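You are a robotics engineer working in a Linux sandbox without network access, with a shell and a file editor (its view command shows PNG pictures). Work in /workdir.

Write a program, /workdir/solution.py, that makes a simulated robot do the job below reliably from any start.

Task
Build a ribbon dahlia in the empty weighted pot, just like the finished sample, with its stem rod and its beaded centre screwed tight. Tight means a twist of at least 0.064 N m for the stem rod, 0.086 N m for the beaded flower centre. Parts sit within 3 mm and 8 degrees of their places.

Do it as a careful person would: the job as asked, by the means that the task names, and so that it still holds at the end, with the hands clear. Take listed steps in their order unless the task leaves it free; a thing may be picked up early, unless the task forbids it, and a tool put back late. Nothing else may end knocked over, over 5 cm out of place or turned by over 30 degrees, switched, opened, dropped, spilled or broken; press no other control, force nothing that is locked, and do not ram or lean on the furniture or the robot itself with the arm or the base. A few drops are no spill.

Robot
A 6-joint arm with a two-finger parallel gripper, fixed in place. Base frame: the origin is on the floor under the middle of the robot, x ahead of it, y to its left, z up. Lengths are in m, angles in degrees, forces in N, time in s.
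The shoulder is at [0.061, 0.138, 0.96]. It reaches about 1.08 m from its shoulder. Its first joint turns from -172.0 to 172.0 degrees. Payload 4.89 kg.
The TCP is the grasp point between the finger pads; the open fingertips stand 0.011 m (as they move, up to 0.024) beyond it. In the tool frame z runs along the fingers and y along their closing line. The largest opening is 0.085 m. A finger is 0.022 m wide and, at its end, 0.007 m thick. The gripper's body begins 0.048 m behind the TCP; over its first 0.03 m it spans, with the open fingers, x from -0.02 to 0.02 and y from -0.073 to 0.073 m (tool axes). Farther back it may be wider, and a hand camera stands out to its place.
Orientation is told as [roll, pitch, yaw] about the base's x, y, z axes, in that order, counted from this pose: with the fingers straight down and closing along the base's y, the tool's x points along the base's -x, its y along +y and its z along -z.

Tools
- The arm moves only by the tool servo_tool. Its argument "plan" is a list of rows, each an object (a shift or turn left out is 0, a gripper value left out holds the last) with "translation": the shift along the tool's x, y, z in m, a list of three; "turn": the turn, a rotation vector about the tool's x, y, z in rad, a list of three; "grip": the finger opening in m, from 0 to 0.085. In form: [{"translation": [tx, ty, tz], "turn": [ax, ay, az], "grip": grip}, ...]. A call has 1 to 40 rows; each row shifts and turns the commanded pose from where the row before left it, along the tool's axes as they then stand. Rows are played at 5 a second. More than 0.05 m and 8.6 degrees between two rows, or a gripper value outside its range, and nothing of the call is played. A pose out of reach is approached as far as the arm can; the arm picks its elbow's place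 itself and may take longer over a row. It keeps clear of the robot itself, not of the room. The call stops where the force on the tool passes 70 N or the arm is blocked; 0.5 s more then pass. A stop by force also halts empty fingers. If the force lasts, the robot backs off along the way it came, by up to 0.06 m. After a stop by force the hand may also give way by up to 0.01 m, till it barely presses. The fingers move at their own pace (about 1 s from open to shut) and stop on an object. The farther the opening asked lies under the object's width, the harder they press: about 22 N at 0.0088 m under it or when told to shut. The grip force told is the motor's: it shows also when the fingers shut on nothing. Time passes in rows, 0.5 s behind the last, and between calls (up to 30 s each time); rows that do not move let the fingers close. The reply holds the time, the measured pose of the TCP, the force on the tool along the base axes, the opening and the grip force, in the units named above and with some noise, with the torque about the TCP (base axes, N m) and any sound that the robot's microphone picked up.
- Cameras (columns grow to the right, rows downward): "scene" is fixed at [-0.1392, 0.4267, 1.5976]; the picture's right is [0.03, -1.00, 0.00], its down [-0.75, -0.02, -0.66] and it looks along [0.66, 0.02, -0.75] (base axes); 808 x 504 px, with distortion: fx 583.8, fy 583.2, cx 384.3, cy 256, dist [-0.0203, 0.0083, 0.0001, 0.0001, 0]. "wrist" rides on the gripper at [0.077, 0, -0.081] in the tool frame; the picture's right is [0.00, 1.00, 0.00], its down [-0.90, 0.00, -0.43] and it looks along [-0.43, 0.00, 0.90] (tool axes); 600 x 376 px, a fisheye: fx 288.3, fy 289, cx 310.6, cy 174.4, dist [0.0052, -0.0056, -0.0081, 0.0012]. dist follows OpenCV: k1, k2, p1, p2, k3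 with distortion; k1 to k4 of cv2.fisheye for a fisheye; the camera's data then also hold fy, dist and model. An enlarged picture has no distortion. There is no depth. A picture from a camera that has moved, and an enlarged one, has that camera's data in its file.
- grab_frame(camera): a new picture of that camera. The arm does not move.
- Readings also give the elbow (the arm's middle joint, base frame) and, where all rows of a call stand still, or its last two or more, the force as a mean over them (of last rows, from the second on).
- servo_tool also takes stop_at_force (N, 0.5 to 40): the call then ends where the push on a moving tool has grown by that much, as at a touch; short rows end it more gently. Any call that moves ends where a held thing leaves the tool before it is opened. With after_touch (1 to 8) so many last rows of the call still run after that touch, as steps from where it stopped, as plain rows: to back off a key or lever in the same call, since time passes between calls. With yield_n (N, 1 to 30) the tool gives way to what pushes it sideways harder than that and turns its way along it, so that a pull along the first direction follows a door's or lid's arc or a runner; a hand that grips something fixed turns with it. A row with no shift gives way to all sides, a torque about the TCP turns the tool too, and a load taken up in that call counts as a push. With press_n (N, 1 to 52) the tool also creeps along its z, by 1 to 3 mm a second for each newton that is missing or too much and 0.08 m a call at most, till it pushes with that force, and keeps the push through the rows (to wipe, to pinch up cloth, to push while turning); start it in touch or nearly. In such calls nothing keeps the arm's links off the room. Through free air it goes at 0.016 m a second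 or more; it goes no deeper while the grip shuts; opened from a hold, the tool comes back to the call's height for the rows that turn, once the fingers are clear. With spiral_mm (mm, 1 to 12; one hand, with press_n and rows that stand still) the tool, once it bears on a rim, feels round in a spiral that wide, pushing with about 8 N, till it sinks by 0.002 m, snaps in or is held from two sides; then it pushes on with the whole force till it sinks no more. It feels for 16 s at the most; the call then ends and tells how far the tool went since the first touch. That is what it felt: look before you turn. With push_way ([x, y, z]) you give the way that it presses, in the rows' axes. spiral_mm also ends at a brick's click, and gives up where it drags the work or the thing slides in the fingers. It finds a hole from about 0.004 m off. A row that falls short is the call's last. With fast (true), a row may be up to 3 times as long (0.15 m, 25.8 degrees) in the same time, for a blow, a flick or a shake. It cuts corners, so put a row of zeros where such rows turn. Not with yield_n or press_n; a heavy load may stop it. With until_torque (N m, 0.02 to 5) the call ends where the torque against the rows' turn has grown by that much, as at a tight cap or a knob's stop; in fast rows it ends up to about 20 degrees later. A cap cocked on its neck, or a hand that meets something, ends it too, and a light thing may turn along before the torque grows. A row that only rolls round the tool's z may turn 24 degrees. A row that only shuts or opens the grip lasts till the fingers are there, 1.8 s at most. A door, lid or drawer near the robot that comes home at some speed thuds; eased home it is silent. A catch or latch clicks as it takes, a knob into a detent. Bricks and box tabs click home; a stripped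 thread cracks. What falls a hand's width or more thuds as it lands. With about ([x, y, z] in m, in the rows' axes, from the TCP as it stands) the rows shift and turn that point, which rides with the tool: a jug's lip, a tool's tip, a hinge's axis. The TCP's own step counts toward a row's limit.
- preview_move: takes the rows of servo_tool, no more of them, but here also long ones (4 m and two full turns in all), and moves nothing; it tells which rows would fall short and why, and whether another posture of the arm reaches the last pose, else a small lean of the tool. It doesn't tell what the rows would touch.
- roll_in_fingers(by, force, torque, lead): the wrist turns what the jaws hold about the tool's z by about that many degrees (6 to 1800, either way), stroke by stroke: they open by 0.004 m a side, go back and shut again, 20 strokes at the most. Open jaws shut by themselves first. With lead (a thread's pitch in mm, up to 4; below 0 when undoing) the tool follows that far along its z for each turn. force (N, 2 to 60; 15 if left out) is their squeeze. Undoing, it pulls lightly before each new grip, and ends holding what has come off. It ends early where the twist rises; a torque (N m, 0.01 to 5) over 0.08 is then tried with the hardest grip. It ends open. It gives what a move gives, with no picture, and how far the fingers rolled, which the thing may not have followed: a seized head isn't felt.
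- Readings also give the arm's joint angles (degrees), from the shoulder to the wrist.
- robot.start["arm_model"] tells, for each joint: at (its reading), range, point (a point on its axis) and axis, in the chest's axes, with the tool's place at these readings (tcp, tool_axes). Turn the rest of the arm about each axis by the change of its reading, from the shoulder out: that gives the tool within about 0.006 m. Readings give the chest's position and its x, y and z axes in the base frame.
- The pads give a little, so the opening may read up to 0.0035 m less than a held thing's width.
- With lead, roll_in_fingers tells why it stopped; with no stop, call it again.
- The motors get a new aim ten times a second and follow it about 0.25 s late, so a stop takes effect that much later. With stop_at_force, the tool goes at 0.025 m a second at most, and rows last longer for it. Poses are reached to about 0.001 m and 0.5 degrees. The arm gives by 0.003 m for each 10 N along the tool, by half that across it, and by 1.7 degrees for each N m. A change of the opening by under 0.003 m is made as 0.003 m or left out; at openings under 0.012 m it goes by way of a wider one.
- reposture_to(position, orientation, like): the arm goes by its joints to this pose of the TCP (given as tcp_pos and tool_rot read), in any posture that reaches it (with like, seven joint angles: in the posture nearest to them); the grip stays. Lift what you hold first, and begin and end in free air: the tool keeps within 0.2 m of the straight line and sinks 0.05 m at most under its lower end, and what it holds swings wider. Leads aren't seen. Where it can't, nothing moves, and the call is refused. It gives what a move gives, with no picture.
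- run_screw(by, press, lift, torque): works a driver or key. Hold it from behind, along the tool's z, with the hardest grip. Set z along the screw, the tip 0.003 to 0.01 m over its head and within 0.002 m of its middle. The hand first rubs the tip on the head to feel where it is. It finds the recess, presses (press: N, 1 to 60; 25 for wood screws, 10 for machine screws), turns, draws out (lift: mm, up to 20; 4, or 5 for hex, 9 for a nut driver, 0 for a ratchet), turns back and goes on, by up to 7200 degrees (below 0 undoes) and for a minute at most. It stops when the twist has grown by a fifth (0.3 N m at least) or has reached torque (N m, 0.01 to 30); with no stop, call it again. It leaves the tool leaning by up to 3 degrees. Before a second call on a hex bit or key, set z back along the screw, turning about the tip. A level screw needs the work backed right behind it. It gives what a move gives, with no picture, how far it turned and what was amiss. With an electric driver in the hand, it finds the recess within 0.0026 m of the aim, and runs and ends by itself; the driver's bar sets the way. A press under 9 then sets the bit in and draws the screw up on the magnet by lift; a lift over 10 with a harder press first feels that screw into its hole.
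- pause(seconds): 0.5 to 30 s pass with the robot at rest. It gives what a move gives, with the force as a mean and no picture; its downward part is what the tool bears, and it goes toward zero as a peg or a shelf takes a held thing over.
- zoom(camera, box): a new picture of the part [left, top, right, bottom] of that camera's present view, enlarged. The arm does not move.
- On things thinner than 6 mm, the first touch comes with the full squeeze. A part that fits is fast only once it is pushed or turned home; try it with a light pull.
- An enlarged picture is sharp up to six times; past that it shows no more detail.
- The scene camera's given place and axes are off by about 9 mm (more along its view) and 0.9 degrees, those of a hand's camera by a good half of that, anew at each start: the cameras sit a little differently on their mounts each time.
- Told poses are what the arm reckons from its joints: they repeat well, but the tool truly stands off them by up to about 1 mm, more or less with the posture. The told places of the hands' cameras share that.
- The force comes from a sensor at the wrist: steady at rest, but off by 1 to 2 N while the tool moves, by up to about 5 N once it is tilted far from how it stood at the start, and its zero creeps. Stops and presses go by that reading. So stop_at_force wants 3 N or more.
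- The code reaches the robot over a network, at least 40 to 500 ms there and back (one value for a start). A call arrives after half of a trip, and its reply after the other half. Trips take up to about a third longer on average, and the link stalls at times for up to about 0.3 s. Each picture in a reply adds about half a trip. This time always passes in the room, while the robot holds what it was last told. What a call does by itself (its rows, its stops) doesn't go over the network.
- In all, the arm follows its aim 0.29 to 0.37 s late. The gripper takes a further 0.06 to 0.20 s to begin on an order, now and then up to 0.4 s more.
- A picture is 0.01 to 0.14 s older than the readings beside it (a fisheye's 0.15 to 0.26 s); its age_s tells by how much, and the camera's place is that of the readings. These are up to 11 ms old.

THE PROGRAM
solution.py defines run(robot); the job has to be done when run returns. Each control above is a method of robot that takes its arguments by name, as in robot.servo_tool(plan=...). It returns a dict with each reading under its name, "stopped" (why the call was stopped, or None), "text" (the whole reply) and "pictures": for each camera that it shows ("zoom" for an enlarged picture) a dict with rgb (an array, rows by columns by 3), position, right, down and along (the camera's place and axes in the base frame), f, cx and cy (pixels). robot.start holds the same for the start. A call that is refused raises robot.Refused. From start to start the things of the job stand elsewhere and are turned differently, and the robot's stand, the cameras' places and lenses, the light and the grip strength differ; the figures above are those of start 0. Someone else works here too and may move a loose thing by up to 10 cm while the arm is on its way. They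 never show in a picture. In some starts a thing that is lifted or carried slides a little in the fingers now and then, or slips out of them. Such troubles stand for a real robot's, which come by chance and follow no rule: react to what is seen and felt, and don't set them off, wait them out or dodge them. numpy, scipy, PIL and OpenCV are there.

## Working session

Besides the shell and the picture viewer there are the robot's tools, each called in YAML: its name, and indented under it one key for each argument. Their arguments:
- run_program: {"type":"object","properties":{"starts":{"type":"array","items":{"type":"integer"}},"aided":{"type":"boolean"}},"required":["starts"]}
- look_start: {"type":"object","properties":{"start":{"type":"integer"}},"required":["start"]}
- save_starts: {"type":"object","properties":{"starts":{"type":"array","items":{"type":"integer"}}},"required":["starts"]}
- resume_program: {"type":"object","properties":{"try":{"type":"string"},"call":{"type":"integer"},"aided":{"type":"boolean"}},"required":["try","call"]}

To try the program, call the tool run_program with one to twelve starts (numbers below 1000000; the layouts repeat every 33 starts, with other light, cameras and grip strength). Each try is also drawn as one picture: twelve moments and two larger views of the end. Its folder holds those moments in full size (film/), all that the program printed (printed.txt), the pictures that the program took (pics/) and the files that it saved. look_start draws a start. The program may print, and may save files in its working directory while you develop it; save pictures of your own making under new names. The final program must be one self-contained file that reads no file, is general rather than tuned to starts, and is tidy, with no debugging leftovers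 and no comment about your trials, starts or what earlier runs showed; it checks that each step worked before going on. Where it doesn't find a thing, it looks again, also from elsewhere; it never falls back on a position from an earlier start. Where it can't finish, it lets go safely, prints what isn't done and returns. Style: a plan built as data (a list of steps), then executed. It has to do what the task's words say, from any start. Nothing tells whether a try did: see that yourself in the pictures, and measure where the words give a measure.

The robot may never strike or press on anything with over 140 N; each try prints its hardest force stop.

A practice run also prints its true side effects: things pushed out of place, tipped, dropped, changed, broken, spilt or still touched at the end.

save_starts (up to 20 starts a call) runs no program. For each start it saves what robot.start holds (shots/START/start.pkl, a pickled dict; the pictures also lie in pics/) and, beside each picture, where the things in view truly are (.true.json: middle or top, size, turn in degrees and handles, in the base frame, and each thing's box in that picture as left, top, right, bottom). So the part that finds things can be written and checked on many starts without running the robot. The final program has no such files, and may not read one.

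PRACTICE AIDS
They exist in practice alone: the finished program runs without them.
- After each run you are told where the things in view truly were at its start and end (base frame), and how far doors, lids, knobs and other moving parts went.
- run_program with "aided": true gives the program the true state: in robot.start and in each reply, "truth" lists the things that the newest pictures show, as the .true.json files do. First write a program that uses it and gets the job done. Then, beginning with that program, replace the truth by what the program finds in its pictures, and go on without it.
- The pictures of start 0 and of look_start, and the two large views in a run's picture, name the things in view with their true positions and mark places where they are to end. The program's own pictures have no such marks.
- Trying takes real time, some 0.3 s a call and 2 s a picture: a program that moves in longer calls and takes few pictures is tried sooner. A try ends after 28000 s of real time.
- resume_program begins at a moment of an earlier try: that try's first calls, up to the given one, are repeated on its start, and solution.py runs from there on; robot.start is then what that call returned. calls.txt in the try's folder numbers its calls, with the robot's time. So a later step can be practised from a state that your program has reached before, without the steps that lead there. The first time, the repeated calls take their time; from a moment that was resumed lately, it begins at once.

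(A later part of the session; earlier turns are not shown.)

run_program:
  starts: [0,2,5,8,17,18]
  aided: true

```text
start 0: the program ran to its end; ended at 227 s after 127 calls; force stops 0; side effects: none; picture: runs/052_start0/film.png
truly, at the start (base frame, m): weighted pot middle [0.598, 0.478, 0.786], turned -46.0 degrees; stem sleeve middle [0.611, 0.31, 0.789], turned -38.0 degrees; leaf collar middle [0.714, 0.215, 0.785], turned -38.0 degrees; stem sleeve middle [0.651, 0.279, 0.789], turned -38.0 degrees; leaf collar middle [0.791, 0.215, 0.785], turned -38.0 degrees; calyx middle [0.42, 0.52, 0.785], turned -47.0 degrees; largest petal ring middle [0.282, 0.732, 0.785], turned -124.0 degrees; large petal ring middle [0.473, 0.6, 0.787], turned -47.0 degrees; medium petal ring middle [0.691, 0.369, 0.789], turned -38.0 degrees; small petal ring middle [0.79, 0.303, 0.79], turned -38.0 degrees; smallest petal ring middle [0.334, 0.548, 0.779], turned 51.0 degrees; stem rod middle [0.879, 0.246, 0.862], turned -38.0 degrees; beaded flower centre middle [0.801, 0.148, 0.792], turned -38.0 degrees; stem parts board middle [0.744, 0.276, 0.769], turned -38.0 degrees
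truly, at the end (base frame, m): weighted pot middle [0.598, 0.477, 0.786], turned -48.0 degrees; stem sleeve middle [0.611, 0.31, 0.789], turned -38.0 degrees; leaf collar middle [0.714, 0.215, 0.785], turned -38.0 degrees; stem sleeve middle [0.651, 0.279, 0.789], turned -38.0 degrees; leaf collar middle [0.791, 0.215, 0.785], turned -38.0 degrees; calyx middle [0.42, 0.52, 0.785], turned -47.0 degrees; largest petal ring middle [0.282, 0.732, 0.785], turned -124.0 degrees; large petal ring middle [0.473, 0.6, 0.787], turned -47.0 degrees; medium petal ring middle [0.691, 0.369, 0.789], turned -38.0 degrees; small petal ring middle [0.79, 0.303, 0.79], turned -38.0 degrees; smallest petal ring middle [0.334, 0.548, 0.779], turned 51.0 degrees; stem rod middle [0.598, 0.477, 0.901], turned 43.0 degrees; beaded flower centre middle [0.801, 0.148, 0.792], turned -38.0 degrees; finished dahlia middle [0.865, 0.523, 0.884], turned -36.0 degrees; stem parts board middle [0.744, 0.276, 0.769], turned -38.0 degrees; petal board middle [0.391, 0.644, 0.769], turned -47.0 degrees
c53 dropped s 0.0 way 163 [([0.773, 0.255, 0.785], -99.0, 92)]
c127 high 0.7 [([0.598, 0.477, 0.901], 43.0, 0)]

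start 2: the program ran to its end; ended at 352 s after 158 calls; force stops 0; side effects: none; picture: runs/052_start2/film.png
truly, at the start (base frame, m): weighted pot middle [0.592, 0.507, 0.786], turned -44.0 degrees; stem sleeve middle [0.594, 0.359, 0.789], turned -46.0 degrees; leaf collar middle [0.683, 0.25, 0.785], turned -46.0 degrees; stem sleeve middle [0.628, 0.322, 0.789], turned -46.0 degrees; leaf collar middle [0.759, 0.24, 0.785], turned -46.0 degrees; calyx middle [0.407, 0.481, 0.785], turned 133.0 degrees; largest petal ring middle [0.274, 0.765, 0.785], turned 25.0 degrees; large petal ring middle [0.499, 0.605, 0.787], turned -48.0 degrees; medium petal ring middle [0.681, 0.405, 0.789], turned -46.0 degrees; small petal ring middle [0.77, 0.327, 0.79], turned -46.0 degrees; smallest petal ring middle [0.429, 0.688, 0.789], turned 144.0 degrees; stem rod middle [0.85, 0.258, 0.862], turned -46.0 degrees; beaded flower centre middle [0.76, 0.171, 0.792], turned -46.0 degrees; stem parts board middle [0.72, 0.306, 0.769], turned -46.0 degrees
truly, at the end (base frame, m): weighted pot middle [0.592, 0.508, 0.786], turned -45.0 degrees; stem sleeve middle [0.594, 0.359, 0.789], turned -46.0 degrees; leaf collar middle [0.685, 0.253, 0.785], turned -37.0 degrees; stem sleeve middle [0.628, 0.322, 0.789], turned -46.0 degrees; leaf collar middle [0.759, 0.24, 0.785], turned -46.0 degrees; calyx middle [0.407, 0.481, 0.785], turned 133.0 degrees; largest petal ring middle [0.274, 0.765, 0.785], turned 25.0 degrees; large petal ring middle [0.499, 0.605, 0.787], turned -48.0 degrees; medium petal ring middle [0.681, 0.405, 0.789], turned -46.0 degrees; small petal ring middle [0.622, 0.222, 0.772], turned 177.0 degrees; smallest petal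 ring middle [0.429, 0.688, 0.789], turned 144.0 degrees; stem rod middle [0.592, 0.508, 0.901], turned 105.0 degrees; beaded flower centre middle [0.76, 0.171, 0.792], turned -46.0 degrees; finished dahlia middle [0.797, 0.59, 0.884], turned -67.0 degrees; stem parts board middle [0.72, 0.306, 0.769], turned -46.0 degrees; petal board middle [0.361, 0.643, 0.769], turned -49.0 degrees
c54 dropped s 0.0 way 113 [([0.828, 0.378, 0.767], 94.0, 92)]
c77 stand the stem rod in the pot the fingers met something before they were round the stem rod
c158 high 0.4 [([0.592, 0.508, 0.901], 105.0, 0)]

start 5: the program ran to its end; ended at 2059 s after 1205 calls; force stops 0; side effects: none; picture: runs/052_start5/film.png
truly, at the start (base frame, m): weighted pot middle [0.662, 0.663, 0.786], turned -50.0 degrees; stem sleeve middle [0.663, 0.47, 0.789], turned -43.0 degrees; leaf collar middle [0.759, 0.367, 0.785], turned -43.0 degrees; stem sleeve middle [0.7, 0.436, 0.789], turned -43.0 degrees; leaf collar middle [0.836, 0.361, 0.785], turned -43.0 degrees; calyx middle [0.493, 0.639, 0.785], turned 45.0 degrees; largest petal ring middle [0.359, 0.914, 0.785], turned 21.0 degrees; large petal ring middle [0.556, 0.758, 0.787], turned 29.0 degrees; medium petal ring middle [0.747, 0.522, 0.789], turned -43.0 degrees; small petal ring middle [0.841, 0.449, 0.79], turned -43.0 degrees; smallest petal ring middle [0.4, 0.69, 0.789], turned 150.0 degrees; stem rod middle [0.925, 0.385, 0.862], turned -43.0 degrees; beaded flower centre middle [0.841, 0.293, 0.792], turned -43.0 degrees
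truly, at the end (base frame, m): weighted pot middle [0.662, 0.663, 0.786], turned -50.0 degrees; stem sleeve middle [0.664, 0.469, 0.789], turned -43.0 degrees; leaf collar middle [0.76, 0.366, 0.785], turned -43.0 degrees; stem sleeve middle [0.701, 0.435, 0.789], turned -43.0 degrees; leaf collar middle [0.836, 0.361, 0.785], turned -43.0 degrees; calyx middle [0.493, 0.639, 0.785], turned 45.0 degrees; largest petal ring middle [0.359, 0.914, 0.785], turned 21.0 degrees; large petal ring middle [0.556, 0.758, 0.787], turned 29.0 degrees; medium petal ring middle [0.748, 0.521, 0.789], turned -43.0 degrees; small petal ring middle [0.842, 0.448, 0.79], turned -43.0 degrees; smallest petal ring middle [0.4, 0.69, 0.789], turned 150.0 degrees; stem rod middle [0.687, 0.631, 0.83], turned -12.0 degrees; beaded flower centre middle [0.841, 0.292, 0.792], turned -43.0 degrees; stem parts board middle [0.794, 0.425, 0.769], turned -43.0 degrees; sponge middle [0.972, 0.506, 0.776]; finished dahlia middle [0.858, 0.701, 0.884], turned -42.0 degrees
c53 dropped s 0.8 way -71 [([0.687, 0.631, 0.83], -12.0, 42)]
c375 stand the stem rod in the pot no stem rod is to be seen
c670 stand the stem rod in the pot no stem rod is to be seen
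c968 stand the stem rod in the pot no stem rod is to be seen
c1203 stand the stem rod in the pot no stem rod is to be seen
c1205 GAVE UP

start 8: the program ran to its end; ended at 241 s after 144 calls; force stops 0; side effects: none; picture: runs/052_start8/film.png
truly, at the start (base frame, m): weighted pot middle [0.578, 0.644, 0.786], turned -53.0 degrees; stem sleeve middle [0.621, 0.49, 0.789], turned -47.0 degrees; leaf collar middle [0.708, 0.38, 0.785], turned -47.0 degrees; stem sleeve middle [0.655, 0.454, 0.789], turned -47.0 degrees; leaf collar middle [0.784, 0.369, 0.785], turned -47.0 degrees; calyx middle [0.413, 0.604, 0.77], turned -103.0 degrees; largest petal ring middle [0.357, 0.864, 0.785], turned 37.0 degrees; large petal ring middle [0.442, 0.735, 0.787], turned -49.0 degrees; medium petal ring middle [0.709, 0.536, 0.789], turned -47.0 degrees; small petal ring middle [0.797, 0.455, 0.79], turned -47.0 degrees; smallest petal ring middle [0.296, 0.695, 0.78], turned -29.0 degrees; stem rod middle [0.875, 0.385, 0.862], turned -47.0 degrees; beaded flower centre middle [0.784, 0.3, 0.792], turned -47.0 degrees
truly, at the end (base frame, m): weighted pot middle [0.578, 0.645, 0.786], turned -53.0 degrees; stem sleeve middle [0.621, 0.49, 0.789], turned -47.0 degrees; leaf collar middle [0.708, 0.38, 0.785], turned -47.0 degrees; stem sleeve middle [0.655, 0.454, 0.789], turned -47.0 degrees; leaf collar middle [0.784, 0.369, 0.785], turned -47.0 degrees; calyx middle [0.413, 0.604, 0.77], turned -103.0 degrees; largest petal ring middle [0.357, 0.864, 0.785], turned 37.0 degrees; large petal ring middle [0.442, 0.735, 0.787], turned -49.0 degrees; medium petal ring middle [0.709, 0.536, 0.789], turned -47.0 degrees; small petal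 ring middle [0.797, 0.455, 0.79], turned -47.0 degrees; smallest petal ring middle [0.296, 0.695, 0.78], turned -29.0 degrees; stem rod middle [0.627, 0.688, 0.767], turned 18.0 degrees; beaded flower centre middle [0.784, 0.3, 0.792], turned -47.0 degrees; finished dahlia middle [0.797, 0.718, 0.884], turned -43.0 degrees; stem parts board middle [0.746, 0.436, 0.769], turned -47.0 degrees; petal board middle [0.362, 0.781, 0.769], turned -49.0 degrees
c53 dropped s 0.7 way 68 [([0.627, 0.688, 0.767], 18.0, 92)]
c76 stand the stem rod in the pot the fingers met something before they were round the stem rod
c100 stand the stem rod in the pot the fingers met something before they were round the stem rod
c120 stand the stem rod in the pot the stem rod is no longer where it was
c142 stand the stem rod in the pot the fingers met something before they were round the stem rod
c144 GAVE UP

start 17: the program ran to its end; ended at 287 s after 163 calls; force stops 0; side effects: dh small on the floor; picture: runs/052_start17/film.png
truly, at the start (base frame, m): weighted pot middle [0.65, 0.577, 0.786], turned -56.0 degrees; stem sleeve middle [0.667, 0.425, 0.789], turned -44.0 degrees; leaf collar middle [0.759, 0.319, 0.785], turned -44.0 degrees; stem sleeve middle [0.702, 0.39, 0.789], turned -44.0 degrees; leaf collar middle [0.835, 0.312, 0.785], turned -44.0 degrees; calyx middle [0.34, 0.647, 0.769], turned 18.0 degrees; largest petal ring middle [0.334, 0.896, 0.781], turned 132.0 degrees; large petal ring middle [0.434, 0.781, 0.787], turned 131.0 degrees; medium petal ring middle [0.752, 0.475, 0.789], turned -44.0 degrees; small petal ring middle [0.844, 0.399, 0.79], turned -44.0 degrees; smallest petal ring middle [0.281, 0.727, 0.777], turned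 174.0 degrees; stem rod middle [0.926, 0.333, 0.862], turned -44.0 degrees; beaded flower centre middle [0.838, 0.243, 0.792], turned -44.0 degrees
truly, at the end (base frame, m): weighted pot middle [0.722, 0.618, 0.786], turned -56.0 degrees; stem sleeve middle [0.667, 0.425, 0.789], turned -44.0 degrees; leaf collar middle [0.759, 0.319, 0.785], turned -44.0 degrees; stem sleeve middle [0.702, 0.39, 0.789], turned -44.0 degrees; leaf collar middle [0.835, 0.312, 0.785], turned -44.0 degrees; calyx middle [0.34, 0.647, 0.769], turned 18.0 degrees; largest petal ring middle [0.334, 0.896, 0.781], turned 132.0 degrees; large petal ring middle [0.434, 0.781, 0.787], turned 131.0 degrees; medium petal ring middle [0.752, 0.475, 0.789], turned -44.0 degrees; smallest petal ring middle [0.281, 0.727, 0.777], turned 174.0 degrees; stem rod middle [0.722, 0.618, 0.902], turned -113.0 degrees; beaded flower centre middle [0.838, 0.243, 0.792], turned -44.0 degrees; finished dahlia middle [0.89, 0.626, 0.884], turned -52.0 degrees; ribbon petal middle [0.753, 0.839, 0.762], its own corners [[0.743, 0.846, 0.761], [0.751, 0.829, 0.762], [0.761, 0.835, 0.761], [0.755, 0.849, 0.761]], 100% lying open; ribbon petal middle [0.797, 0.831, 0.763], its own corners [[0.789, 0.843, 0.761], [0.79, 0.824, 0.763], [0.803, 0.821, 0.763], [0.802, 0.843, 0.761]], 100% lying open; ribbon petal middle [0.796, 0.831, 0.761], its own corners [[0.808, 0.835, 0.76], [0.791, 0.839, 0.761], [0.785, 0.828, 0.761], [0.805, 0.823, 0.761]], 100% lying open
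c29 find the empty pot the views of the pot's insert do not agree
c81 !! [81 t140]  ['heard: thud, thud'] [0.885, 0.3497, 0.9598] [0.3, -0.3, 0.4] 0.0847
c86 dropped s 0.0 way 141 [([0.815, 0.353, 0.785], 56.0, 92)]
c163 high -0.1 [([0.722, 0.618, 0.902], -113.0, 0)]

start 18: the program ran to its end; ended at 256 s after 148 calls; force stops 0; side effects: none; picture: runs/052_start18/film.png
truly, at the start (base frame, m): weighted pot middle [0.543, 0.683, 0.786], turned -62.0 degrees; stem sleeve middle [0.565, 0.519, 0.789], turned -43.0 degrees; leaf collar middle [0.659, 0.415, 0.785], turned -43.0 degrees; stem sleeve middle [0.601, 0.484, 0.789], turned -43.0 degrees; leaf collar middle [0.736, 0.408, 0.785], turned -43.0 degrees; calyx middle [0.239, 0.732, 0.767], turned -16.0 degrees; largest petal ring middle [0.297, 0.918, 0.785], turned 147.0 degrees; large petal ring middle [0.39, 0.79, 0.787], turned -47.0 degrees; medium petal ring middle [0.649, 0.57, 0.789], turned -43.0 degrees; small petal ring middle [0.742, 0.495, 0.79], turned -43.0 degrees; smallest petal ring middle [0.188, 0.802, 0.777], turned -66.0 degrees; stem rod middle [0.825, 0.43, 0.862], turned -43.0 degrees; beaded flower centre middle [0.74, 0.34, 0.792], turned -43.0 degrees; stem parts board middle [0.693, 0.473, 0.769], turned -43.0 degrees
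truly, at the end (base frame, m): weighted pot middle [0.543, 0.683, 0.786], turned -62.0 degrees; stem sleeve middle [0.565, 0.519, 0.789], turned -43.0 degrees; leaf collar middle [0.659, 0.414, 0.785], turned -43.0 degrees; stem sleeve middle [0.601, 0.484, 0.789], turned -43.0 degrees; leaf collar middle [0.736, 0.408, 0.785], turned -43.0 degrees; calyx middle [0.239, 0.732, 0.767], turned -16.0 degrees; largest petal ring middle [0.297, 0.918, 0.785], turned 147.0 degrees; large petal ring middle [0.39, 0.79, 0.787], turned -47.0 degrees; medium petal ring middle [0.65, 0.57, 0.789], turned -43.0 degrees; small petal ring middle [0.756, 0.491, 0.793], turned -47.0 degrees; smallest petal ring middle [0.188, 0.802, 0.777], turned -66.0 degrees; stem rod middle [0.782, 0.477, 0.796], turned 94.0 degrees; beaded flower centre middle [0.74, 0.34, 0.792], turned -43.0 degrees; stem parts board middle [0.694, 0.473, 0.769], turned -43.0 degrees; finished dahlia middle [0.747, 0.71, 0.884], turned -62.0 degrees; sponge middle [0.866, 0.541, 0.776]
c53 dropped s 0.5 way -72 [([0.779, 0.48, 0.796], 88.0, 99)]
c75 stand the stem rod in the pot the fingers closed to 0 mm, which is not the stem rod
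c98 stand the stem rod in the pot the fingers closed to 0 mm, which is not the stem rod
c122 stand the stem rod in the pot the fingers closed to 0 mm, which is not the stem rod
c146 stand the stem rod in the pot the fingers closed to 0 mm, which is not the stem rod
c148 GAVE UP
```

```bash
cd /workdir && ls && cat build.sh && wc -l src/*.py && ls dev | head -80
```

```text
build.sh
dev
pics
runs
shots
solution.py
src
start0
view
#!/bin/sh
cd /workdir
if [ "$1" = spy ]; then cat src/*.py dev/spy.py > solution.py; else cat src/*.py > solution.py; fi
python -c "import ast,sys; ast.parse(open('solution.py').read())" && wc -l solution.py
  147 src/a_geometry.py
  141 src/b_arm.py
   74 src/c_camera.py
  208 src/d_outline.py
   81 src/e_colour.py
  124 src/f_travel.py
  127 src/g_parts.py
  257 src/h_bench.py
  199 src/i_hand.py
  489 src/j_job.py
   54 src/k_plan.py
 1901 total
base0.py
brief.sh
data.py
h_collect.py
holdstat.py
lay.py
m1.py
mont.py
mounts.pkl
replay.py
res.py
rod_a.py
rod_b.py
solution_032.py
solution_046.py
solution_047.py
solution_049.py
solution_050.py
spy.py
src_031
src_032
src_046
src_047
src_049
src_050
src_fallen0
sub.py
t_beige.py
t_cal.py
t_clip.py
t_cross.py
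t_dims.py
t_extra.py
t_gain.py
t_hold.py
t_lead.py
t_leaf.py
t_lie.py
t_lie2.py
t_map.py
t_mask.py
t_mem.py
t_near.py
t_onpot.py
t_parts.py
t_pot.py
t_pot2.py
t_pot3.py
t_prof.py
t_rod0.py
t_rod1.py
t_sample.py
t_side.py
t_side2.py
t_sight.py
t_spot.py
t_tilt.py
t_up.py
t_yaw.py
```

```bash
cd /workdir && diff -ru dev/src_050 src | head -500
```

```text
diff -ru dev/src_050/f_travel.py src/f_travel.py
--- dev/src_050/f_travel.py	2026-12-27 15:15:11.966591238 +0000
+++ src/f_travel.py	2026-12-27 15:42:02.199597781 +0000
@@ -40,8 +40,8 @@
                 gaps = np.minimum(gaps, np.hypot(aside, above))
         return gaps
 
-    def hides(self, eye, point):
-        return self.gaps(np.linspace(eye, point, 100), but=("floor", "rod")).min() < 0.003
+    def hides(self, eye, point, but=()):
+        return self.gaps(np.linspace(eye, point, 100), ("floor", "rod", *but)).min() < 0.003
 
     def clearance(self, pose, opening):
         middles, radii = body_balls(pose, opening)
diff -ru dev/src_050/g_parts.py src/g_parts.py
--- dev/src_050/g_parts.py	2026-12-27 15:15:11.966657328 +0000
+++ src/g_parts.py	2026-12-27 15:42:02.200057391 +0000
@@ -13,7 +13,7 @@
     widths: tuple      # least and greatest finger opening when it is held
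     bearing: float     # how far under its top the middle line of the pads crosses its axis
     depth: float       # how far under its top the fingertips may come
-    on_side: Shape = None  # the edges of a short, slim part that has fallen over
+    on_side: Shape = None  # the edges of a slim part that has fallen over
 
     @property
     def opening(self):
@@ -80,6 +80,13 @@
                  sides=tuple((ROD_RADIUS, *ends) for ends in zip(cuts, cuts[1:])), grain=0.0006)
 
 
+def lying_rod(length, depth=0.0):
+    """The foot of a fallen rod, which begins at a depth, and some length of the shaft."""
+    end, cuts = depth + ROD_STANDS - FOOT_DEPTH, depth - np.linspace(length, 0.004, 2 + int(length / 0.05))
+    return Shape(arcs=((FOOT_RADIUS, depth), (FOOT_RADIUS, end)), grain=0.0006,
+                 sides=((FOOT_RADIUS, depth, end), *((ROD_RADIUS, *ends) for ends in zip(cuts, cuts[1:]))))
+
+
 BENCH_GUESS, BOARD, LOW_THINGS = 0.76, 0.018, 0.062
 POT_RADIUS, POT_HEIGHT, POT_SHARES = 0.053, 0.052, (0, 0, 0, 0, 0, 0, 0, 0.03, 0.68, 0.17, 0.02)
 INSERT = Shape(rims=((0.008, 0.0), (0.004, 0.0)))
@@ -91,11 +98,12 @@
 ROD_SHAPE = replace(stem(FOOT_DEPTH, FOOT_RADIUS), arcs=((FOOT_RADIUS, ROD_STANDS),), grain=0.0007)
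 FOOT = Shape(rims=((FOOT_RADIUS, 0.0),), arcs=((FOOT_RADIUS, ROD_STANDS - FOOT_DEPTH),),
              sides=((ROD_RADIUS, -0.03, -0.008),), shown=150.0, grain=0.0007)
+ROD_BALANCE = 0.126  # how far from its tip the rod balances
 HUB_WIDTHS = (0.0125, 0.0175)
 LEAF_OUT, LEAF_WIDTH, LEAF_ROOM = 0.032, 0.024, 0.06
 
 ROD = Kind("stem rod", "yellow", (1, 0.75, 0.22, 0, 0, 0), ROD_SHAPE,
-           0.184, FOOT_RADIUS, (0.003, 0.009), 0.016, 0.034)
+           0.184, FOOT_RADIUS, (0.003, 0.009), 0.016, 0.034, lying_rod(0.06, FOOT_DEPTH))
 ROD_BY_FOOT = replace(ROD, widths=(0.015, 0.022), bearing=0.166, depth=0.175)
 SLEEVE = Kind("stem sleeve", "green", (0.93, 0.7, 0.2, 0.02, 0, 0), hub(0.00646, 0.0216),
               0.022, 0.0065, (0.0095, 0.0155), 0.0, 0.014,
diff -ru dev/src_050/h_bench.py src/h_bench.py
--- dev/src_050/h_bench.py	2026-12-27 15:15:11.966762138 +0000
+++ src/h_bench.py	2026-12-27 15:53:45.369315389 +0000
@@ -104,7 +104,7 @@
         spots = []
         for misfit, place in colours.spots(kind.colour, kind.shares, level(middle) + self.part_level * UP, span):
             if (norm(level(place - SHOULDER)) < 1.08 and (self.pot is None or norm(place - self.pot) < WORK_AREA)
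-                    and not self.space.hides(colours.view.eye, place)):
+                    and not self.space.hides(colours.view.eye, place, ("flower",) if kind is ROD else ())):
                 fits = {other: colours.misfit(other.colour, other.shares, Placed(place, UP)) for other in rivals}
                 board = colours.bands("board", Placed(place, UP))[BANDS[:-1] > 0.7 * kind.radius][:3].mean()
                 spots.append((misfit + fits[kind] - min(fits.values()) + max(0.0, 0.2 - 1.5 * board), place))
@@ -161,6 +161,23 @@
             views.append(self.camera.close_up(points, margin))
         return views
 
+    def inspect_lying_rod(self, place, eye, sides):
+        """The exact place and axis of a fallen rod whose foot shows at a spot, or None."""
+        feet = [place + (place - eye) * (self.height + ground + FOOT_RADIUS - place[2]) / (place - eye)[2]
+                for ground in (0.0, BOARD, POT_HEIGHT)]
+        guesses = [Placed(foot + 0.007 * toward(way), toward(way)) for foot, way in product(feet, range(0, 360, 6))]
+        foot, support = locate(self.two_views(place + 0.173 * UP, 0.06, feet, 0.06, sides),
+                               lying_rod(0.04), guesses, 0.02)
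+        if support < GOOD_SUPPORT - 0.15 or abs(foot.tilt - 90) > 20:
+            return None
+        ends = [foot.top, foot.below(-FOOT_DEPTH)]
+        along = wrap(bearing_of(foot.axis) - heading(place), 180)
+        views = self.two_views(np.mean(ends, axis=0) + 0.19 * UP, 0.06, ends, 0.025, (along - 50, along + 50))
+        guesses = [Placed(foot.top, axis) for axis in axes_round(unit(level(foot.axis)), 18, 1.2)
+                   if abs(wrap(bearing_of(axis) - bearing_of(foot.axis))) < 9]
+        foot, support = locate(views, lying_rod(0.15), guesses, 0.002, near_to(foot, 0.001, 10))
+        return Placed(foot.below(-FOOT_DEPTH), foot.axis) if support > GOOD_SUPPORT - 0.15 else None
+
     def inspect(self, kind, place, colours, sides):
         """The exact place and axis of a part of this kind at a spot, or None."""
         top = place + (kind.height - 0.011) * UP
@@ -173,7 +190,9 @@
                        if kind.shape.sides or all(angle_between(axis, view.eye - top) < 68 for view in views)]
             guesses.append(Placed(top - BOARD * UP, UP))
         placed, support = locate(views, kind.shape, guesses, 0.02)
-        if kind.on_side and (support < GOOD_SUPPORT or placed.tilt > 20):
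+        if kind is ROD and support < GOOD_SUPPORT:
+            return self.inspect_lying_rod(place, colours.view.eye, sides)
+        if kind in (SLEEVE, CENTRE) and (support < GOOD_SUPPORT or placed.tilt > 20):
             guesses = [Placed(place + 0.011 * toward(way) - lower * UP, toward(way))
                        for way, lower in product(range(0, 360, 12), (0.0, BOARD))]
             lying, fit = locate(views, kind.on_side, guesses, 0.02)
@@ -230,7 +249,7 @@
                 with suppress(Trouble):
                     sighting = self.search_near(kind, leads[0], sides, rejected)
                     if sighting:
-                        leads[0] = level(sighting.placed.top) + self.part_level * UP
+                        leads[0] = level(sighting.placed.below(kind.height)) + self.part_level * UP
                         if kind is ROD:
                             self.space.put("rod", leads[0], (ROD_RADIUS, 0.0, sighting.placed.top[2]))
                         return sighting
diff -ru dev/src_050/i_hand.py src/i_hand.py
--- dev/src_050/i_hand.py	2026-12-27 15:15:11.966676988 +0000
+++ src/i_hand.py	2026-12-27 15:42:02.199992231 +0000
@@ -24,7 +24,7 @@
 
     def has_room(self, kind, pose):
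         """Whether the open hand can come down to a pose and leave it again."""
-        return all(self.space.fits(near, kind.opening, but=("rod",))
+        return all(self.space.fits(near, kind.opening, but=("rod", "flower") if kind is ROD else ("rod",))
                    for near in (pose, pose.shifted(0.02 * UP), pose.backed(0.05)))
 
     def choose_grasp(self, kind, sighting, usable, attempt):
@@ -56,7 +56,7 @@
         """Grips a part on the bench at a pose, or at most some slack short of it."""
         arm, placed, above = self.arm, sighting.placed, pose.backed(0.05)
         self.space.travel(above, kind.opening)
-        arm.settle(above, placed.seen_from(pose).top)
+        arm.settle(above, [0, 0, fingertip(kind.opening)])
         shape, least = (kind.on_side, GOOD_SUPPORT / 2) if sighting.fallen else (kind.shape, GOOD_SUPPORT - 0.15)
         seen, support = self.seen_again(shape, [placed], 0.004, near_to(placed, 0.0005, 1))
         if support < least or norm(seen.top - placed.top) > 0.003:
@@ -152,12 +152,48 @@
         for angle in sorted(turns[np.abs(turns) > 20], key=abs):
             yield pose, pose.turned(ground, angle)
 
-    def stand_up(self, kind, sighting):
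-        """Stands a fallen part up where it lies, or turns it so that this can be done next."""
-        for pose, down in self.ways_to_stand_up(kind, sighting.placed):
+    def slanting_grasp(self, placed):
+        """A pose that takes a rod which lies across the pot, such that it can be set upright; or None."""
+        flat = level(placed.axis)
+        pose = placing([0, 0, fingertip(0.0) - 0.009], placed.below(0.065),
+                       rotation(swing(flat, placed.axis)) @ facing(bearing_of(flat), -50))
+        on_pot = norm(placed.below(FOOT_DEPTH) - self.bench.pot) < POT_RADIUS
+        clear = norm(level(placed.below(0.065) - self.bench.pot)) > POT_RADIUS + 0.016
+        return pose if on_pot and clear and self.has_room(ROD, pose) else None
+
+    def grasps_of_lying_rod(self, sighting):
+        """Poses that take a rod where it lies, the easiest first."""
+        placed, choices = sighting.placed, []
+        ground = placed.below(FOOT_DEPTH)[2] - FOOT_RADIUS
+        for depth, half, lean, roll in product(np.arange(0.078, 0.15, 0.01), (0, 180), range(-30, 31, 10),
+                                               range(-27, 28, 3)):
+            spin, middle = turn(placed.axis, roll), placed.below(depth)
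+            dip = min(0.007, middle[2] - ground - 0.001 - (ROD.opening / 2 + 0.007) * abs(np.sin(np.radians(roll))))
+            tips = middle - (dip - FINGER_HALF_WIDTH * abs(np.sin(np.radians(lean)))) * spin @ UP
+            pose = placing([0, 0, fingertip(0.0)], tips, spin @ facing(bearing_of(placed.axis) + half, lean))
+            if dip > 0.001 and reachable(pose):
+                choices.append((6 * self.clutter(ROD, sighting, pose) - dip / 0.004 + abs(lean) / 60
+                                + abs(depth - ROD_BALANCE) / 0.08, pose))
+        return [pose for _, pose in sorted(choices, key=lambda choice: choice[0])]
+
+    def ways_onto_pot(self, sighting):
+        """Poses that take a fallen rod and lay it across the pot, with its tip toward the robot."""
+        pot = self.bench.pot
+        ways = [toward(heading(pot) + turned) for turned in (140, -140, 120, -120, 100, -100)]
+        goals = [Placed(pot + (ROD.height - 0.042) * way + FOOT_RADIUS * UP, way) for way in ways]
+        goals = [goal for goal in goals if self.slanting_grasp(goal)]
+        for pose, goal in product(self.grasps_of_lying_rod(sighting), goals):
+            held = sighting.placed.seen_from(pose)
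+            R = facing(bearing_of(-held.axis[0] * goal.axis))
+            yield pose, placing(held.top, goal.top, rotation(swing(R @ held.axis, goal.axis)) @ R)
+
+    def shift_fallen(self, kind, sighting):
+        """Stands a fallen part up, or lays it down so that it can be set upright next."""
+        placed = sighting.placed
+        for pose, down in self.ways_onto_pot(sighting) if kind is ROD else self.ways_to_stand_up(kind, placed):
             if self.has_room(kind, pose) and self.has_room(kind, down):
                 self.take(kind, sighting, pose, 0.003)
                 self.lift()
-                return self.put_down(down)
+                self.put_down(down)
+                return self.bench.lost(kind, down.to_world(pose.to_local(placed.below(kind.height))))
         raise Trouble(f"the fingers cannot get at the fallen {kind.name}")
-
diff -ru dev/src_050/j_job.py src/j_job.py
--- dev/src_050/j_job.py	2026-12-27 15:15:11.966700818 +0000
+++ src/j_job.py	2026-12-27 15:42:02.200271761 +0000
@@ -115,14 +115,14 @@
             if all(self.space.fits(pose, kind.opening, ("flower",), 0.012, spare) for pose in ends):
                 yield yaw
 
-    def find_standing(self, kind):
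-        """Finds a part, and stands it up where it has fallen over."""
+    def find_ready(self, kind):
+        """Finds a part, and shifts a fallen one until it can be taken to its place."""
         for _ in range(4):
             sighting = self.bench.find(kind, self.attempt)
-            if not sighting.fallen:
+            if not sighting.fallen or (kind is ROD and self.hand.slanting_grasp(sighting.placed)):
                 return sighting
-            self.hand.stand_up(kind, sighting)
-        raise Trouble(f"the {kind.name} does not stay upright")
+            self.hand.shift_fallen(kind, sighting)
+        raise Trouble(f"the {kind.name} does not stay as it is set down")
 
     def fetch(self, kind):
         """Finds a part and takes it up, unless the fingers hold it already."""
@@ -130,7 +130,7 @@
             self.hand.put_back()
         if self.hand.kind is kind:
             return
-        sighting = self.find_standing(kind)
+        sighting = self.find_ready(kind)
         leaves = None
         if kind is COLLAR:
             leaves = leaves_of(sighting.colours, sighting.placed)
@@ -144,8 +144,11 @@
             return ((slide < MAX_SLIDE or self.attempt > 1)
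                     and any(True for _ in self.yaws(kind, held, None if leaves is None else leaves @ pose.R, 0.006)))
 
-        pose, lean = self.hand.choose_grasp(kind, sighting, usable, self.attempt)
-        self.hand.take(kind, sighting, pose, max(0.0015, kind.overlap(lean) - 0.004))
+        if sighting.fallen:
+            self.hand.take(kind, sighting, self.hand.slanting_grasp(sighting.placed), 0.003)
+        else:
+            pose, lean = self.hand.choose_grasp(kind, sighting, usable, self.attempt)
+            self.hand.take(kind, sighting, pose, max(0.0015, kind.overlap(lean) - 0.004))
         self.held_leaves = None if leaves is None else leaves @ self.hand.gripped.R
         self.hand.lift()
 
@@ -466,7 +469,7 @@
             if at_pot and hand.kind not in (ROD, CENTRE):
                 self.released = True
             else:
-                bench.lost(hand.kind, arm.pose.to_world(hand.held.top))
+                bench.lost(hand.kind, arm.pose.to_world(hand.held.below(hand.kind.height)))
             hand.let_go()
         if at_pot:
             self.withdraw()
```

```bash
cd /workdir && cat src/i_hand.py src/f_travel.py
```

```text
# --------------------------------------------------------------------------- handling

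class Hand:
    """Takes parts up, knows how they sit in the fingers, and puts them down again."""

    def __init__(self, arm, camera, space, bench):
        self.arm, self.camera, self.space, self.bench = arm, camera, space, bench
        self.kind = self.held = self.origin = self.gripped = None

    def holds(self, kind, held):
        self.kind, self.held = kind, held
        self.space.load = kind.bulk(held) if kind else np.zeros((0, 3))

    def clutter(self, kind, sighting, pose):
        """How much of the room for the open fingers is taken by other things, from 0 to 1."""
        x, y = np.meshgrid(np.linspace(-0.012, 0.012, 9), kind.opening / 2 + np.linspace(0, 0.01, 5))
        x, y = np.vstack([x, x]), np.vstack([y, -y])
        tips = pose.to_world(np.stack([x, y, 0 * x + fingertip(kind.opening)], axis=-1))
        board_top = self.bench.height + BOARD
        taken = sighting.colours.shows("any", tips)[0]
        on_board = sighting.colours.shows("board", level(tips) + board_top * UP)[0]
        return float(np.mean(taken + 3 * on_board * (tips[..., 2] < board_top + 0.001)))

    def has_room(self, kind, pose):
        """Whether the open hand can come down to a pose and leave it again."""
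        return all(self.space.fits(near, kind.opening, but=("rod", "flower") if kind is ROD else ("rod",))
                   for near in (pose, pose.shifted(0.02 * UP), pose.backed(0.05)))

    def choose_grasp(self, kind, sighting, usable, attempt):
        """The easiest pose of the fingers, and their lean, that also let the part be put in its place."""
        placed = sighting.placed
        outward, choices = heading(placed.top), []
        for turned, lean in product(range(-150, 151, 10), range(-45, 46, 5)):
            if kind.overlap(lean) > 0.0035:
                pose = kind.grasp(placed, outward + turned, lean)
                slant, closing = angle_between(pose.R[:, 2], -UP), abs(pose.R[2, 1])
                cost = (abs(lean) / 25 + (slant / 45) ** 4 + 3 * closing + abs(turned - 50 * (attempt % 2)) / 200
                        + (0 if kind is ROD else 3 * self.clutter(kind, sighting, pose)))
                choices.append((cost, lean, pose))
        for _, lean, pose in sorted(choices, key=lambda choice: choice[0]):
            lowest = pose.p[2] + (fingertip(kind.widths[0]) * pose.R[2, 2] - FINGER_HALF_WIDTH * abs(pose.R[2, 0])
                                  - kind.opening / 2 * abs(pose.R[2, 1]))
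            if (lowest > self.bench.height + 0.0015 and usable(placed.seen_from(pose), pose)
                    and self.has_room(kind, pose)):
                return pose, lean
        raise Trouble(f"the fingers cannot get at the {kind.name}")

    def seen_again(self, shape, guesses, reach, belief):
        """Finds a shape whose place is nearly known in one more close picture."""
        offsets, _ = outline(shape, guesses[0], self.arm.pose.to_world(CAMERA))
        view = self.camera.close_up(guesses[0].top + offsets, 0.005 + reach)
        return locate([view], shape, guesses, reach, belief)

    def take(self, kind, sighting, pose, slack):
        """Grips a part on the bench at a pose, or at most some slack short of it."""
        arm, placed, above = self.arm, sighting.placed, pose.backed(0.05)
        self.space.travel(above, kind.opening)
        arm.settle(above, [0, 0, fingertip(kind.opening)])
        shape, least = (kind.on_side, GOOD_SUPPORT / 2) if sighting.fallen else (kind.shape, GOOD_SUPPORT - 0.15)
        seen, support = self.seen_again(shape, [placed], 0.004, near_to(placed, 0.0005, 1))
        if support < least or norm(seen.top - placed.top) > 0.003:
            raise Trouble(f"the {kind.name} is no longer where it was")
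        if arm.probe(pose) > slack:
            arm.move(above)
            raise Trouble(f"the fingers met something before they were round the {kind.name}")
        arm.grip(0.0)
        if not kind.widths[0] <= arm.width <= kind.widths[1]:
            width = arm.width
            arm.grip(kind.opening)
            arm.move(above)
            raise Trouble(f"the fingers closed to {1000 * width:.0f} mm, which is not the {kind.name}")
        held = placed.seen_from(arm.pose)
        self.origin, self.gripped = sighting, arm.pose
        self.space.things.pop("rod", None)
        self.holds(kind, Placed(held.top * [1, 0, 1], unit(held.axis * [1, 0, 1])))

    def lift(self):
        """Raises the held part over the low things."""
        arm = self.arm
        rise = max(0.02, self.space.floor + 0.005 - arm.aim.to_world(self.space.load)[:, 2].min())
        clear, high = arm.aim.shifted(0.02 * UP), self.space.raised(arm.aim, arm.aim.p[2] + rise)
        arm.follow(line(arm.aim, clear, step=0.007) + line(clear, high, step=0.015))

    def is_empty(self):
        return self.arm.width < self.kind.widths[0] - 0.002

    def check_hold(self):
        """Measures how the part sits in the fingers; returns how far its lower end has moved."""
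        kind, pose, before = self.kind, self.arm.pose, self.held
        if self.is_empty():
            raise Trouble(f"the {kind.name} is no longer in the fingers")
        shape, mark = kind.in_fingers
        play = 4.0 if kind.is_wide else 1.0

        def in_hand(placed):
            return Placed(placed.below(-mark), placed.axis).seen_from(pose)

        def belief(placed):
            local = in_hand(placed)
            return np.concatenate([(local.top - before.top) / [0.0005 * play, 0.0003 * play, 0.002],
                                   (local.axis - before.axis) / np.radians([2, 0.5 * play, 2])])

        placed = before.carried_to(pose)
        guesses = [Placed(placed.below(mark), turn(pose.R[:, 1], angle) @ placed.axis)
                   for angle in ((0,) if kind is ROD else (0, -10, 10, -20, 20))]
        seen, support = self.seen_again(shape, guesses, 0.025 if kind is ROD else 0.008, belief)
        if support < GOOD_SUPPORT - 0.15:
            return 0.0
        held = in_hand(seen)
        if kind is not ROD and not kind.is_wide and angle_between(held.axis, before.axis) < 3.5:
            held = Placed(held.top, before.axis)
        self.holds(kind, held)
        return float(norm(held.below(kind.height) - before.below(kind.height)))

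    def pose_for(self, bottom, yaw, kind=None, held=None):
        """The pose that holds a part upright, with its lower end at a place."""
        kind, held = kind or self.kind, held or self.held
        return placing(held.below(kind.height), bottom, uprighting(held.axis, yaw))

    def let_go(self):
        self.arm.grip(self.kind.opening)
        self.holds(None, None)

    def put_down(self, pose):
        """Lowers the held part until it touches the bench at about a pose, and leaves it."""
        arm = self.arm
        self.space.travel(self.space.raised(pose, pose.p[2] + 0.06))
        arm.move(pose.shifted(0.02 * UP), step=0.015)
        arm.probe(pose.shifted(-0.005 * UP))
        self.let_go()
        arm.move(arm.aim.backed(0.05))

    def put_back(self):
        """Sets the held part down as it lay."""
        R, origin = self.gripped.R, self.origin.placed
        self.put_down(placing(self.held.top, origin.top, rotation(swing(R @ self.held.axis, origin.axis)) @ R))

    def ways_to_stand_up(self, kind, placed):
        """Poses that take a fallen part and set it down: nearly upright, or else with its top turned aside."""
        ground = placed.below(kind.height / 2) - kind.radius * UP
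        outward, tip = heading(ground), fingertip(0.0)
        ends = [placed, Placed(placed.below(kind.height), -placed.axis)] if kind is SLEEVE else [placed]
        for lying in sorted(ends, key=lambda end: end.axis @ toward(outward)):
            corner = lying.below(kind.height - 2 * FINGER_HALF_WIDTH) - (kind.radius - 0.002) * UP
            pose = placing([FINGER_HALF_WIDTH, 0, tip], corner, facing(bearing_of(-lying.axis), 30))
            for turned, side in product((90, 110, 70, 130), (1, -1)):
                yield pose, placing(pose.to_local(lying.below(kind.height)), ground,
                                    facing(outward + side * turned, -48))
        pose = placing([0, 0, tip], ground + 0.002 * UP, facing(bearing_of(placed.axis)))
        turns = wrap(outward + np.array([130, -130]) - bearing_of(placed.axis))
        for angle in sorted(turns[np.abs(turns) > 20], key=abs):
            yield pose, pose.turned(ground, angle)

    def slanting_grasp(self, placed):
        """A pose that takes a rod which lies across the pot, such that it can be set upright; or None."""
        flat = level(placed.axis)
        pose = placing([0, 0, fingertip(0.0) - 0.009], placed.below(0.065),
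                       rotation(swing(flat, placed.axis)) @ facing(bearing_of(flat), -50))
        on_pot = norm(placed.below(FOOT_DEPTH) - self.bench.pot) < POT_RADIUS
        clear = norm(level(placed.below(0.065) - self.bench.pot)) > POT_RADIUS + 0.016
        return pose if on_pot and clear and self.has_room(ROD, pose) else None

    def grasps_of_lying_rod(self, sighting):
        """Poses that take a rod where it lies, the easiest first."""
        placed, choices = sighting.placed, []
        ground = placed.below(FOOT_DEPTH)[2] - FOOT_RADIUS
        for depth, half, lean, roll in product(np.arange(0.078, 0.15, 0.01), (0, 180), range(-30, 31, 10),
                                               range(-27, 28, 3)):
            spin, middle = turn(placed.axis, roll), placed.below(depth)
            dip = min(0.007, middle[2] - ground - 0.001 - (ROD.opening / 2 + 0.007) * abs(np.sin(np.radians(roll))))
            tips = middle - (dip - FINGER_HALF_WIDTH * abs(np.sin(np.radians(lean)))) * spin @ UP
            pose = placing([0, 0, fingertip(0.0)], tips, spin @ facing(bearing_of(placed.axis) + half, lean))
            if dip > 0.001 and reachable(pose):
                choices.append((6 * self.clutter(ROD, sighting, pose) - dip / 0.004 + abs(lean) / 60
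                                + abs(depth - ROD_BALANCE) / 0.08, pose))
        return [pose for _, pose in sorted(choices, key=lambda choice: choice[0])]

    def ways_onto_pot(self, sighting):
        """Poses that take a fallen rod and lay it across the pot, with its tip toward the robot."""
        pot = self.bench.pot
        ways = [toward(heading(pot) + turned) for turned in (140, -140, 120, -120, 100, -100)]
        goals = [Placed(pot + (ROD.height - 0.042) * way + FOOT_RADIUS * UP, way) for way in ways]
        goals = [goal for goal in goals if self.slanting_grasp(goal)]
        for pose, goal in product(self.grasps_of_lying_rod(sighting), goals):
            held = sighting.placed.seen_from(pose)
            R = facing(bearing_of(-held.axis[0] * goal.axis))
            yield pose, placing(held.top, goal.top, rotation(swing(R @ held.axis, goal.axis)) @ R)

    def shift_fallen(self, kind, sighting):
        """Stands a fallen part up, or lays it down so that it can be set upright next."""
        placed = sighting.placed
        for pose, down in self.ways_onto_pot(sighting) if kind is ROD else self.ways_to_stand_up(kind, placed):
            if self.has_room(kind, pose) and self.has_room(kind, down):
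                self.take(kind, sighting, pose, 0.003)
                self.lift()
                self.put_down(down)
                return self.bench.lost(kind, down.to_world(pose.to_local(placed.below(kind.height))))
        raise Trouble(f"the fingers cannot get at the fallen {kind.name}")

# --------------------------------------------------------------------------- keeping clear

def body_balls(pose, opening):
    """Balls (middles and radii) that cover the hand, its camera and the wrist; fingers first."""
    half, balls = opening / 2, []
    for side in (-1, 1):
        balls += [(0, side * (half + 0.002), fingertip(opening) - 0.012, 0.012),
                  (0, side * (half + 0.012), -0.02, 0.018)]
    balls += [(0, side * (0.043 + 0.12 * opening), -0.055, 0.021) for side in (-1, 1)]
    balls += [(0, 0, -0.07, 0.03), (0, 0, -0.11, 0.042), (0, 0, -0.17, 0.045),
              (CAMERA[0], 0, CAMERA[2] - 0.012, 0.028)]
    balls = np.array(balls)
    last, middle, first = wrist_joints(pose)
    wrist = [last, middle, (middle + first) / 2, first, first + 0.2 * (first - middle),
             first + 0.08 * unit(SHOULDER - first), first + 0.16 * unit(SHOULDER - first)]
    return (np.vstack([pose.to_world(balls[:, :3]), wrist]),
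            np.concatenate([balls[:, 3], [0.046] * len(wrist)]))


class Space:
    """What stands on the bench, as upright cylinders over a floor that covers all low things."""

    def __init__(self, arm, floor):
        self.arm, self.floor = arm, floor
        self.things = {}
        self.load = np.zeros((0, 3))

    def put(self, name, point, *cylinders):
        """Notes a thing that is made of cylinders (radius, bottom, top) round a point."""
        self.things[name] = [(point[0], point[1], *cylinder) for cylinder in cylinders]

    def gaps(self, points, but=()):
        """How far each point is from the nearest thing."""
        gaps = points[:, 2] - (-np.inf if "floor" in but else self.floor)
        for name, cylinders in self.things.items():
            for x, y, radius, bottom, top in () if name in but else cylinders:
                aside = np.maximum(np.hypot(points[:, 0] - x, points[:, 1] - y) - radius, 0)
                above = np.maximum(np.maximum(points[:, 2] - top, bottom - points[:, 2]), 0)
                gaps = np.minimum(gaps, np.hypot(aside, above))
        return gaps

    def hides(self, eye, point, but=()):
        return self.gaps(np.linspace(eye, point, 100), ("floor", "rod", *but)).min() < 0.003

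    def clearance(self, pose, opening):
        middles, radii = body_balls(pose, opening)
        return float(np.concatenate([self.gaps(middles) - radii, self.gaps(pose.to_world(self.load))]).min())

    def fits(self, pose, opening, but=(), room=0.008, spare=0.0):
        """Whether the hand can work at a pose; its fingers may come down among the low things."""
        middles, radii = body_balls(pose, opening)
        return (reachable(pose, spare) and (self.gaps(middles, ("floor", *but)) - radii).min() > room + spare
                and (middles[4:, 2] - radii[4:]).min() > self.floor - 0.025 + spare)

    def best(self, choices, opening, room=0.012):
        """The first of some poses that the arm reaches with room to spare."""
        for pose in choices:
            if reachable(pose) and self.clearance(pose, opening) > room:
                return pose
        raise Trouble("the arm cannot get there")

    def shortfall(self, way, opening):
        """By how much a way comes nearer to things than it should."""
        ends = [(pose.p, min(self.clearance(pose, opening), 0.025)) for pose in (way[0], way[-1])]
        worst = 0.0
        for start, end in zip(way, way[1:]):
            for pose in line(start, end, step=0.015, angle=10.0)[:-1]:
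                if not reachable(pose, spare=-0.004):
                    return np.inf
                wanted = min([0.025] + [gap - 0.003 + 0.15 * norm(pose.p - p) for p, gap in ends])
                worst = max(worst, wanted - self.clearance(pose, opening))
        return worst

    def raised(self, pose, height, inward=0.0):
        """A pose at least so high, drawn toward the robot as far as the arm's reach needs."""
        back = -unit(level(pose.p - SHOULDER))
        via = Pose(level(pose.p) + max(height, pose.p[2]) * UP + inward * back, pose.R)
        for _ in range(60):
            if reachable(via, spare=-0.002):
                break
            via = via.shifted(0.005 * back)
        return via

    def ways(self, start, goal):
        """Ways from one pose to another, the shortest first."""
        ways = [[start, goal]]
        low, high = sorted((start.p[2], goal.p[2]))
        heights = [low + 0.05, high, high + 0.04, high + 0.1, self.floor + 0.25, self.floor + 0.35]
        for height, inward in product(heights, (0.0, 0.08, 0.2)):
            first, second = self.raised(start, height, inward), self.raised(goal, height, inward)
            middle = line(first, second, step=0.01)
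            middle = middle[len(middle) // 2]
            ways += [[start, first, goal], [start, second, goal], [start, middle, goal],
                     [start, first, second, goal]]
        return sorted(ways, key=lambda way: sum(norm(b.p - a.p) for a, b in zip(way, way[1:])))

    def travel(self, goal, opening=None, step=0.04):
        """Goes to a pose by the shortest way that keeps clear."""
        arm = self.arm
        widest = arm.width if opening is None else max(arm.width, opening)
        tried = []
        for way in self.ways(arm.aim, goal):
            tried.append((self.shortfall(way, widest), way))
            if tried[-1][0] <= 0:
                break
        short, way = min(tried, key=lambda entry: entry[0])
        if short > 0.015:
            raise Trouble("no clear way leads there")
        steps = []
        for start, end in zip(way, way[1:]):
            steps += line(start, end, step)
        if opening is not None and opening != arm.opening:
            steps.insert(len(steps) if opening > arm.opening else 0, opening)
        arm.follow(steps + [goal, goal])


def viewpoints(target, distance, turned=0.0):
    """Poses that have the target ahead of the fingers, the most upright first."""
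    outward = heading(target)
    for lean, more in product((0, 5, 10, 15, 20, 26, 32), (0.0, 0.03)):
        R = turn(toward(outward + 90), -lean) @ facing(outward + turned)
        yield placing([0, 0, distance + more], target, R)
```

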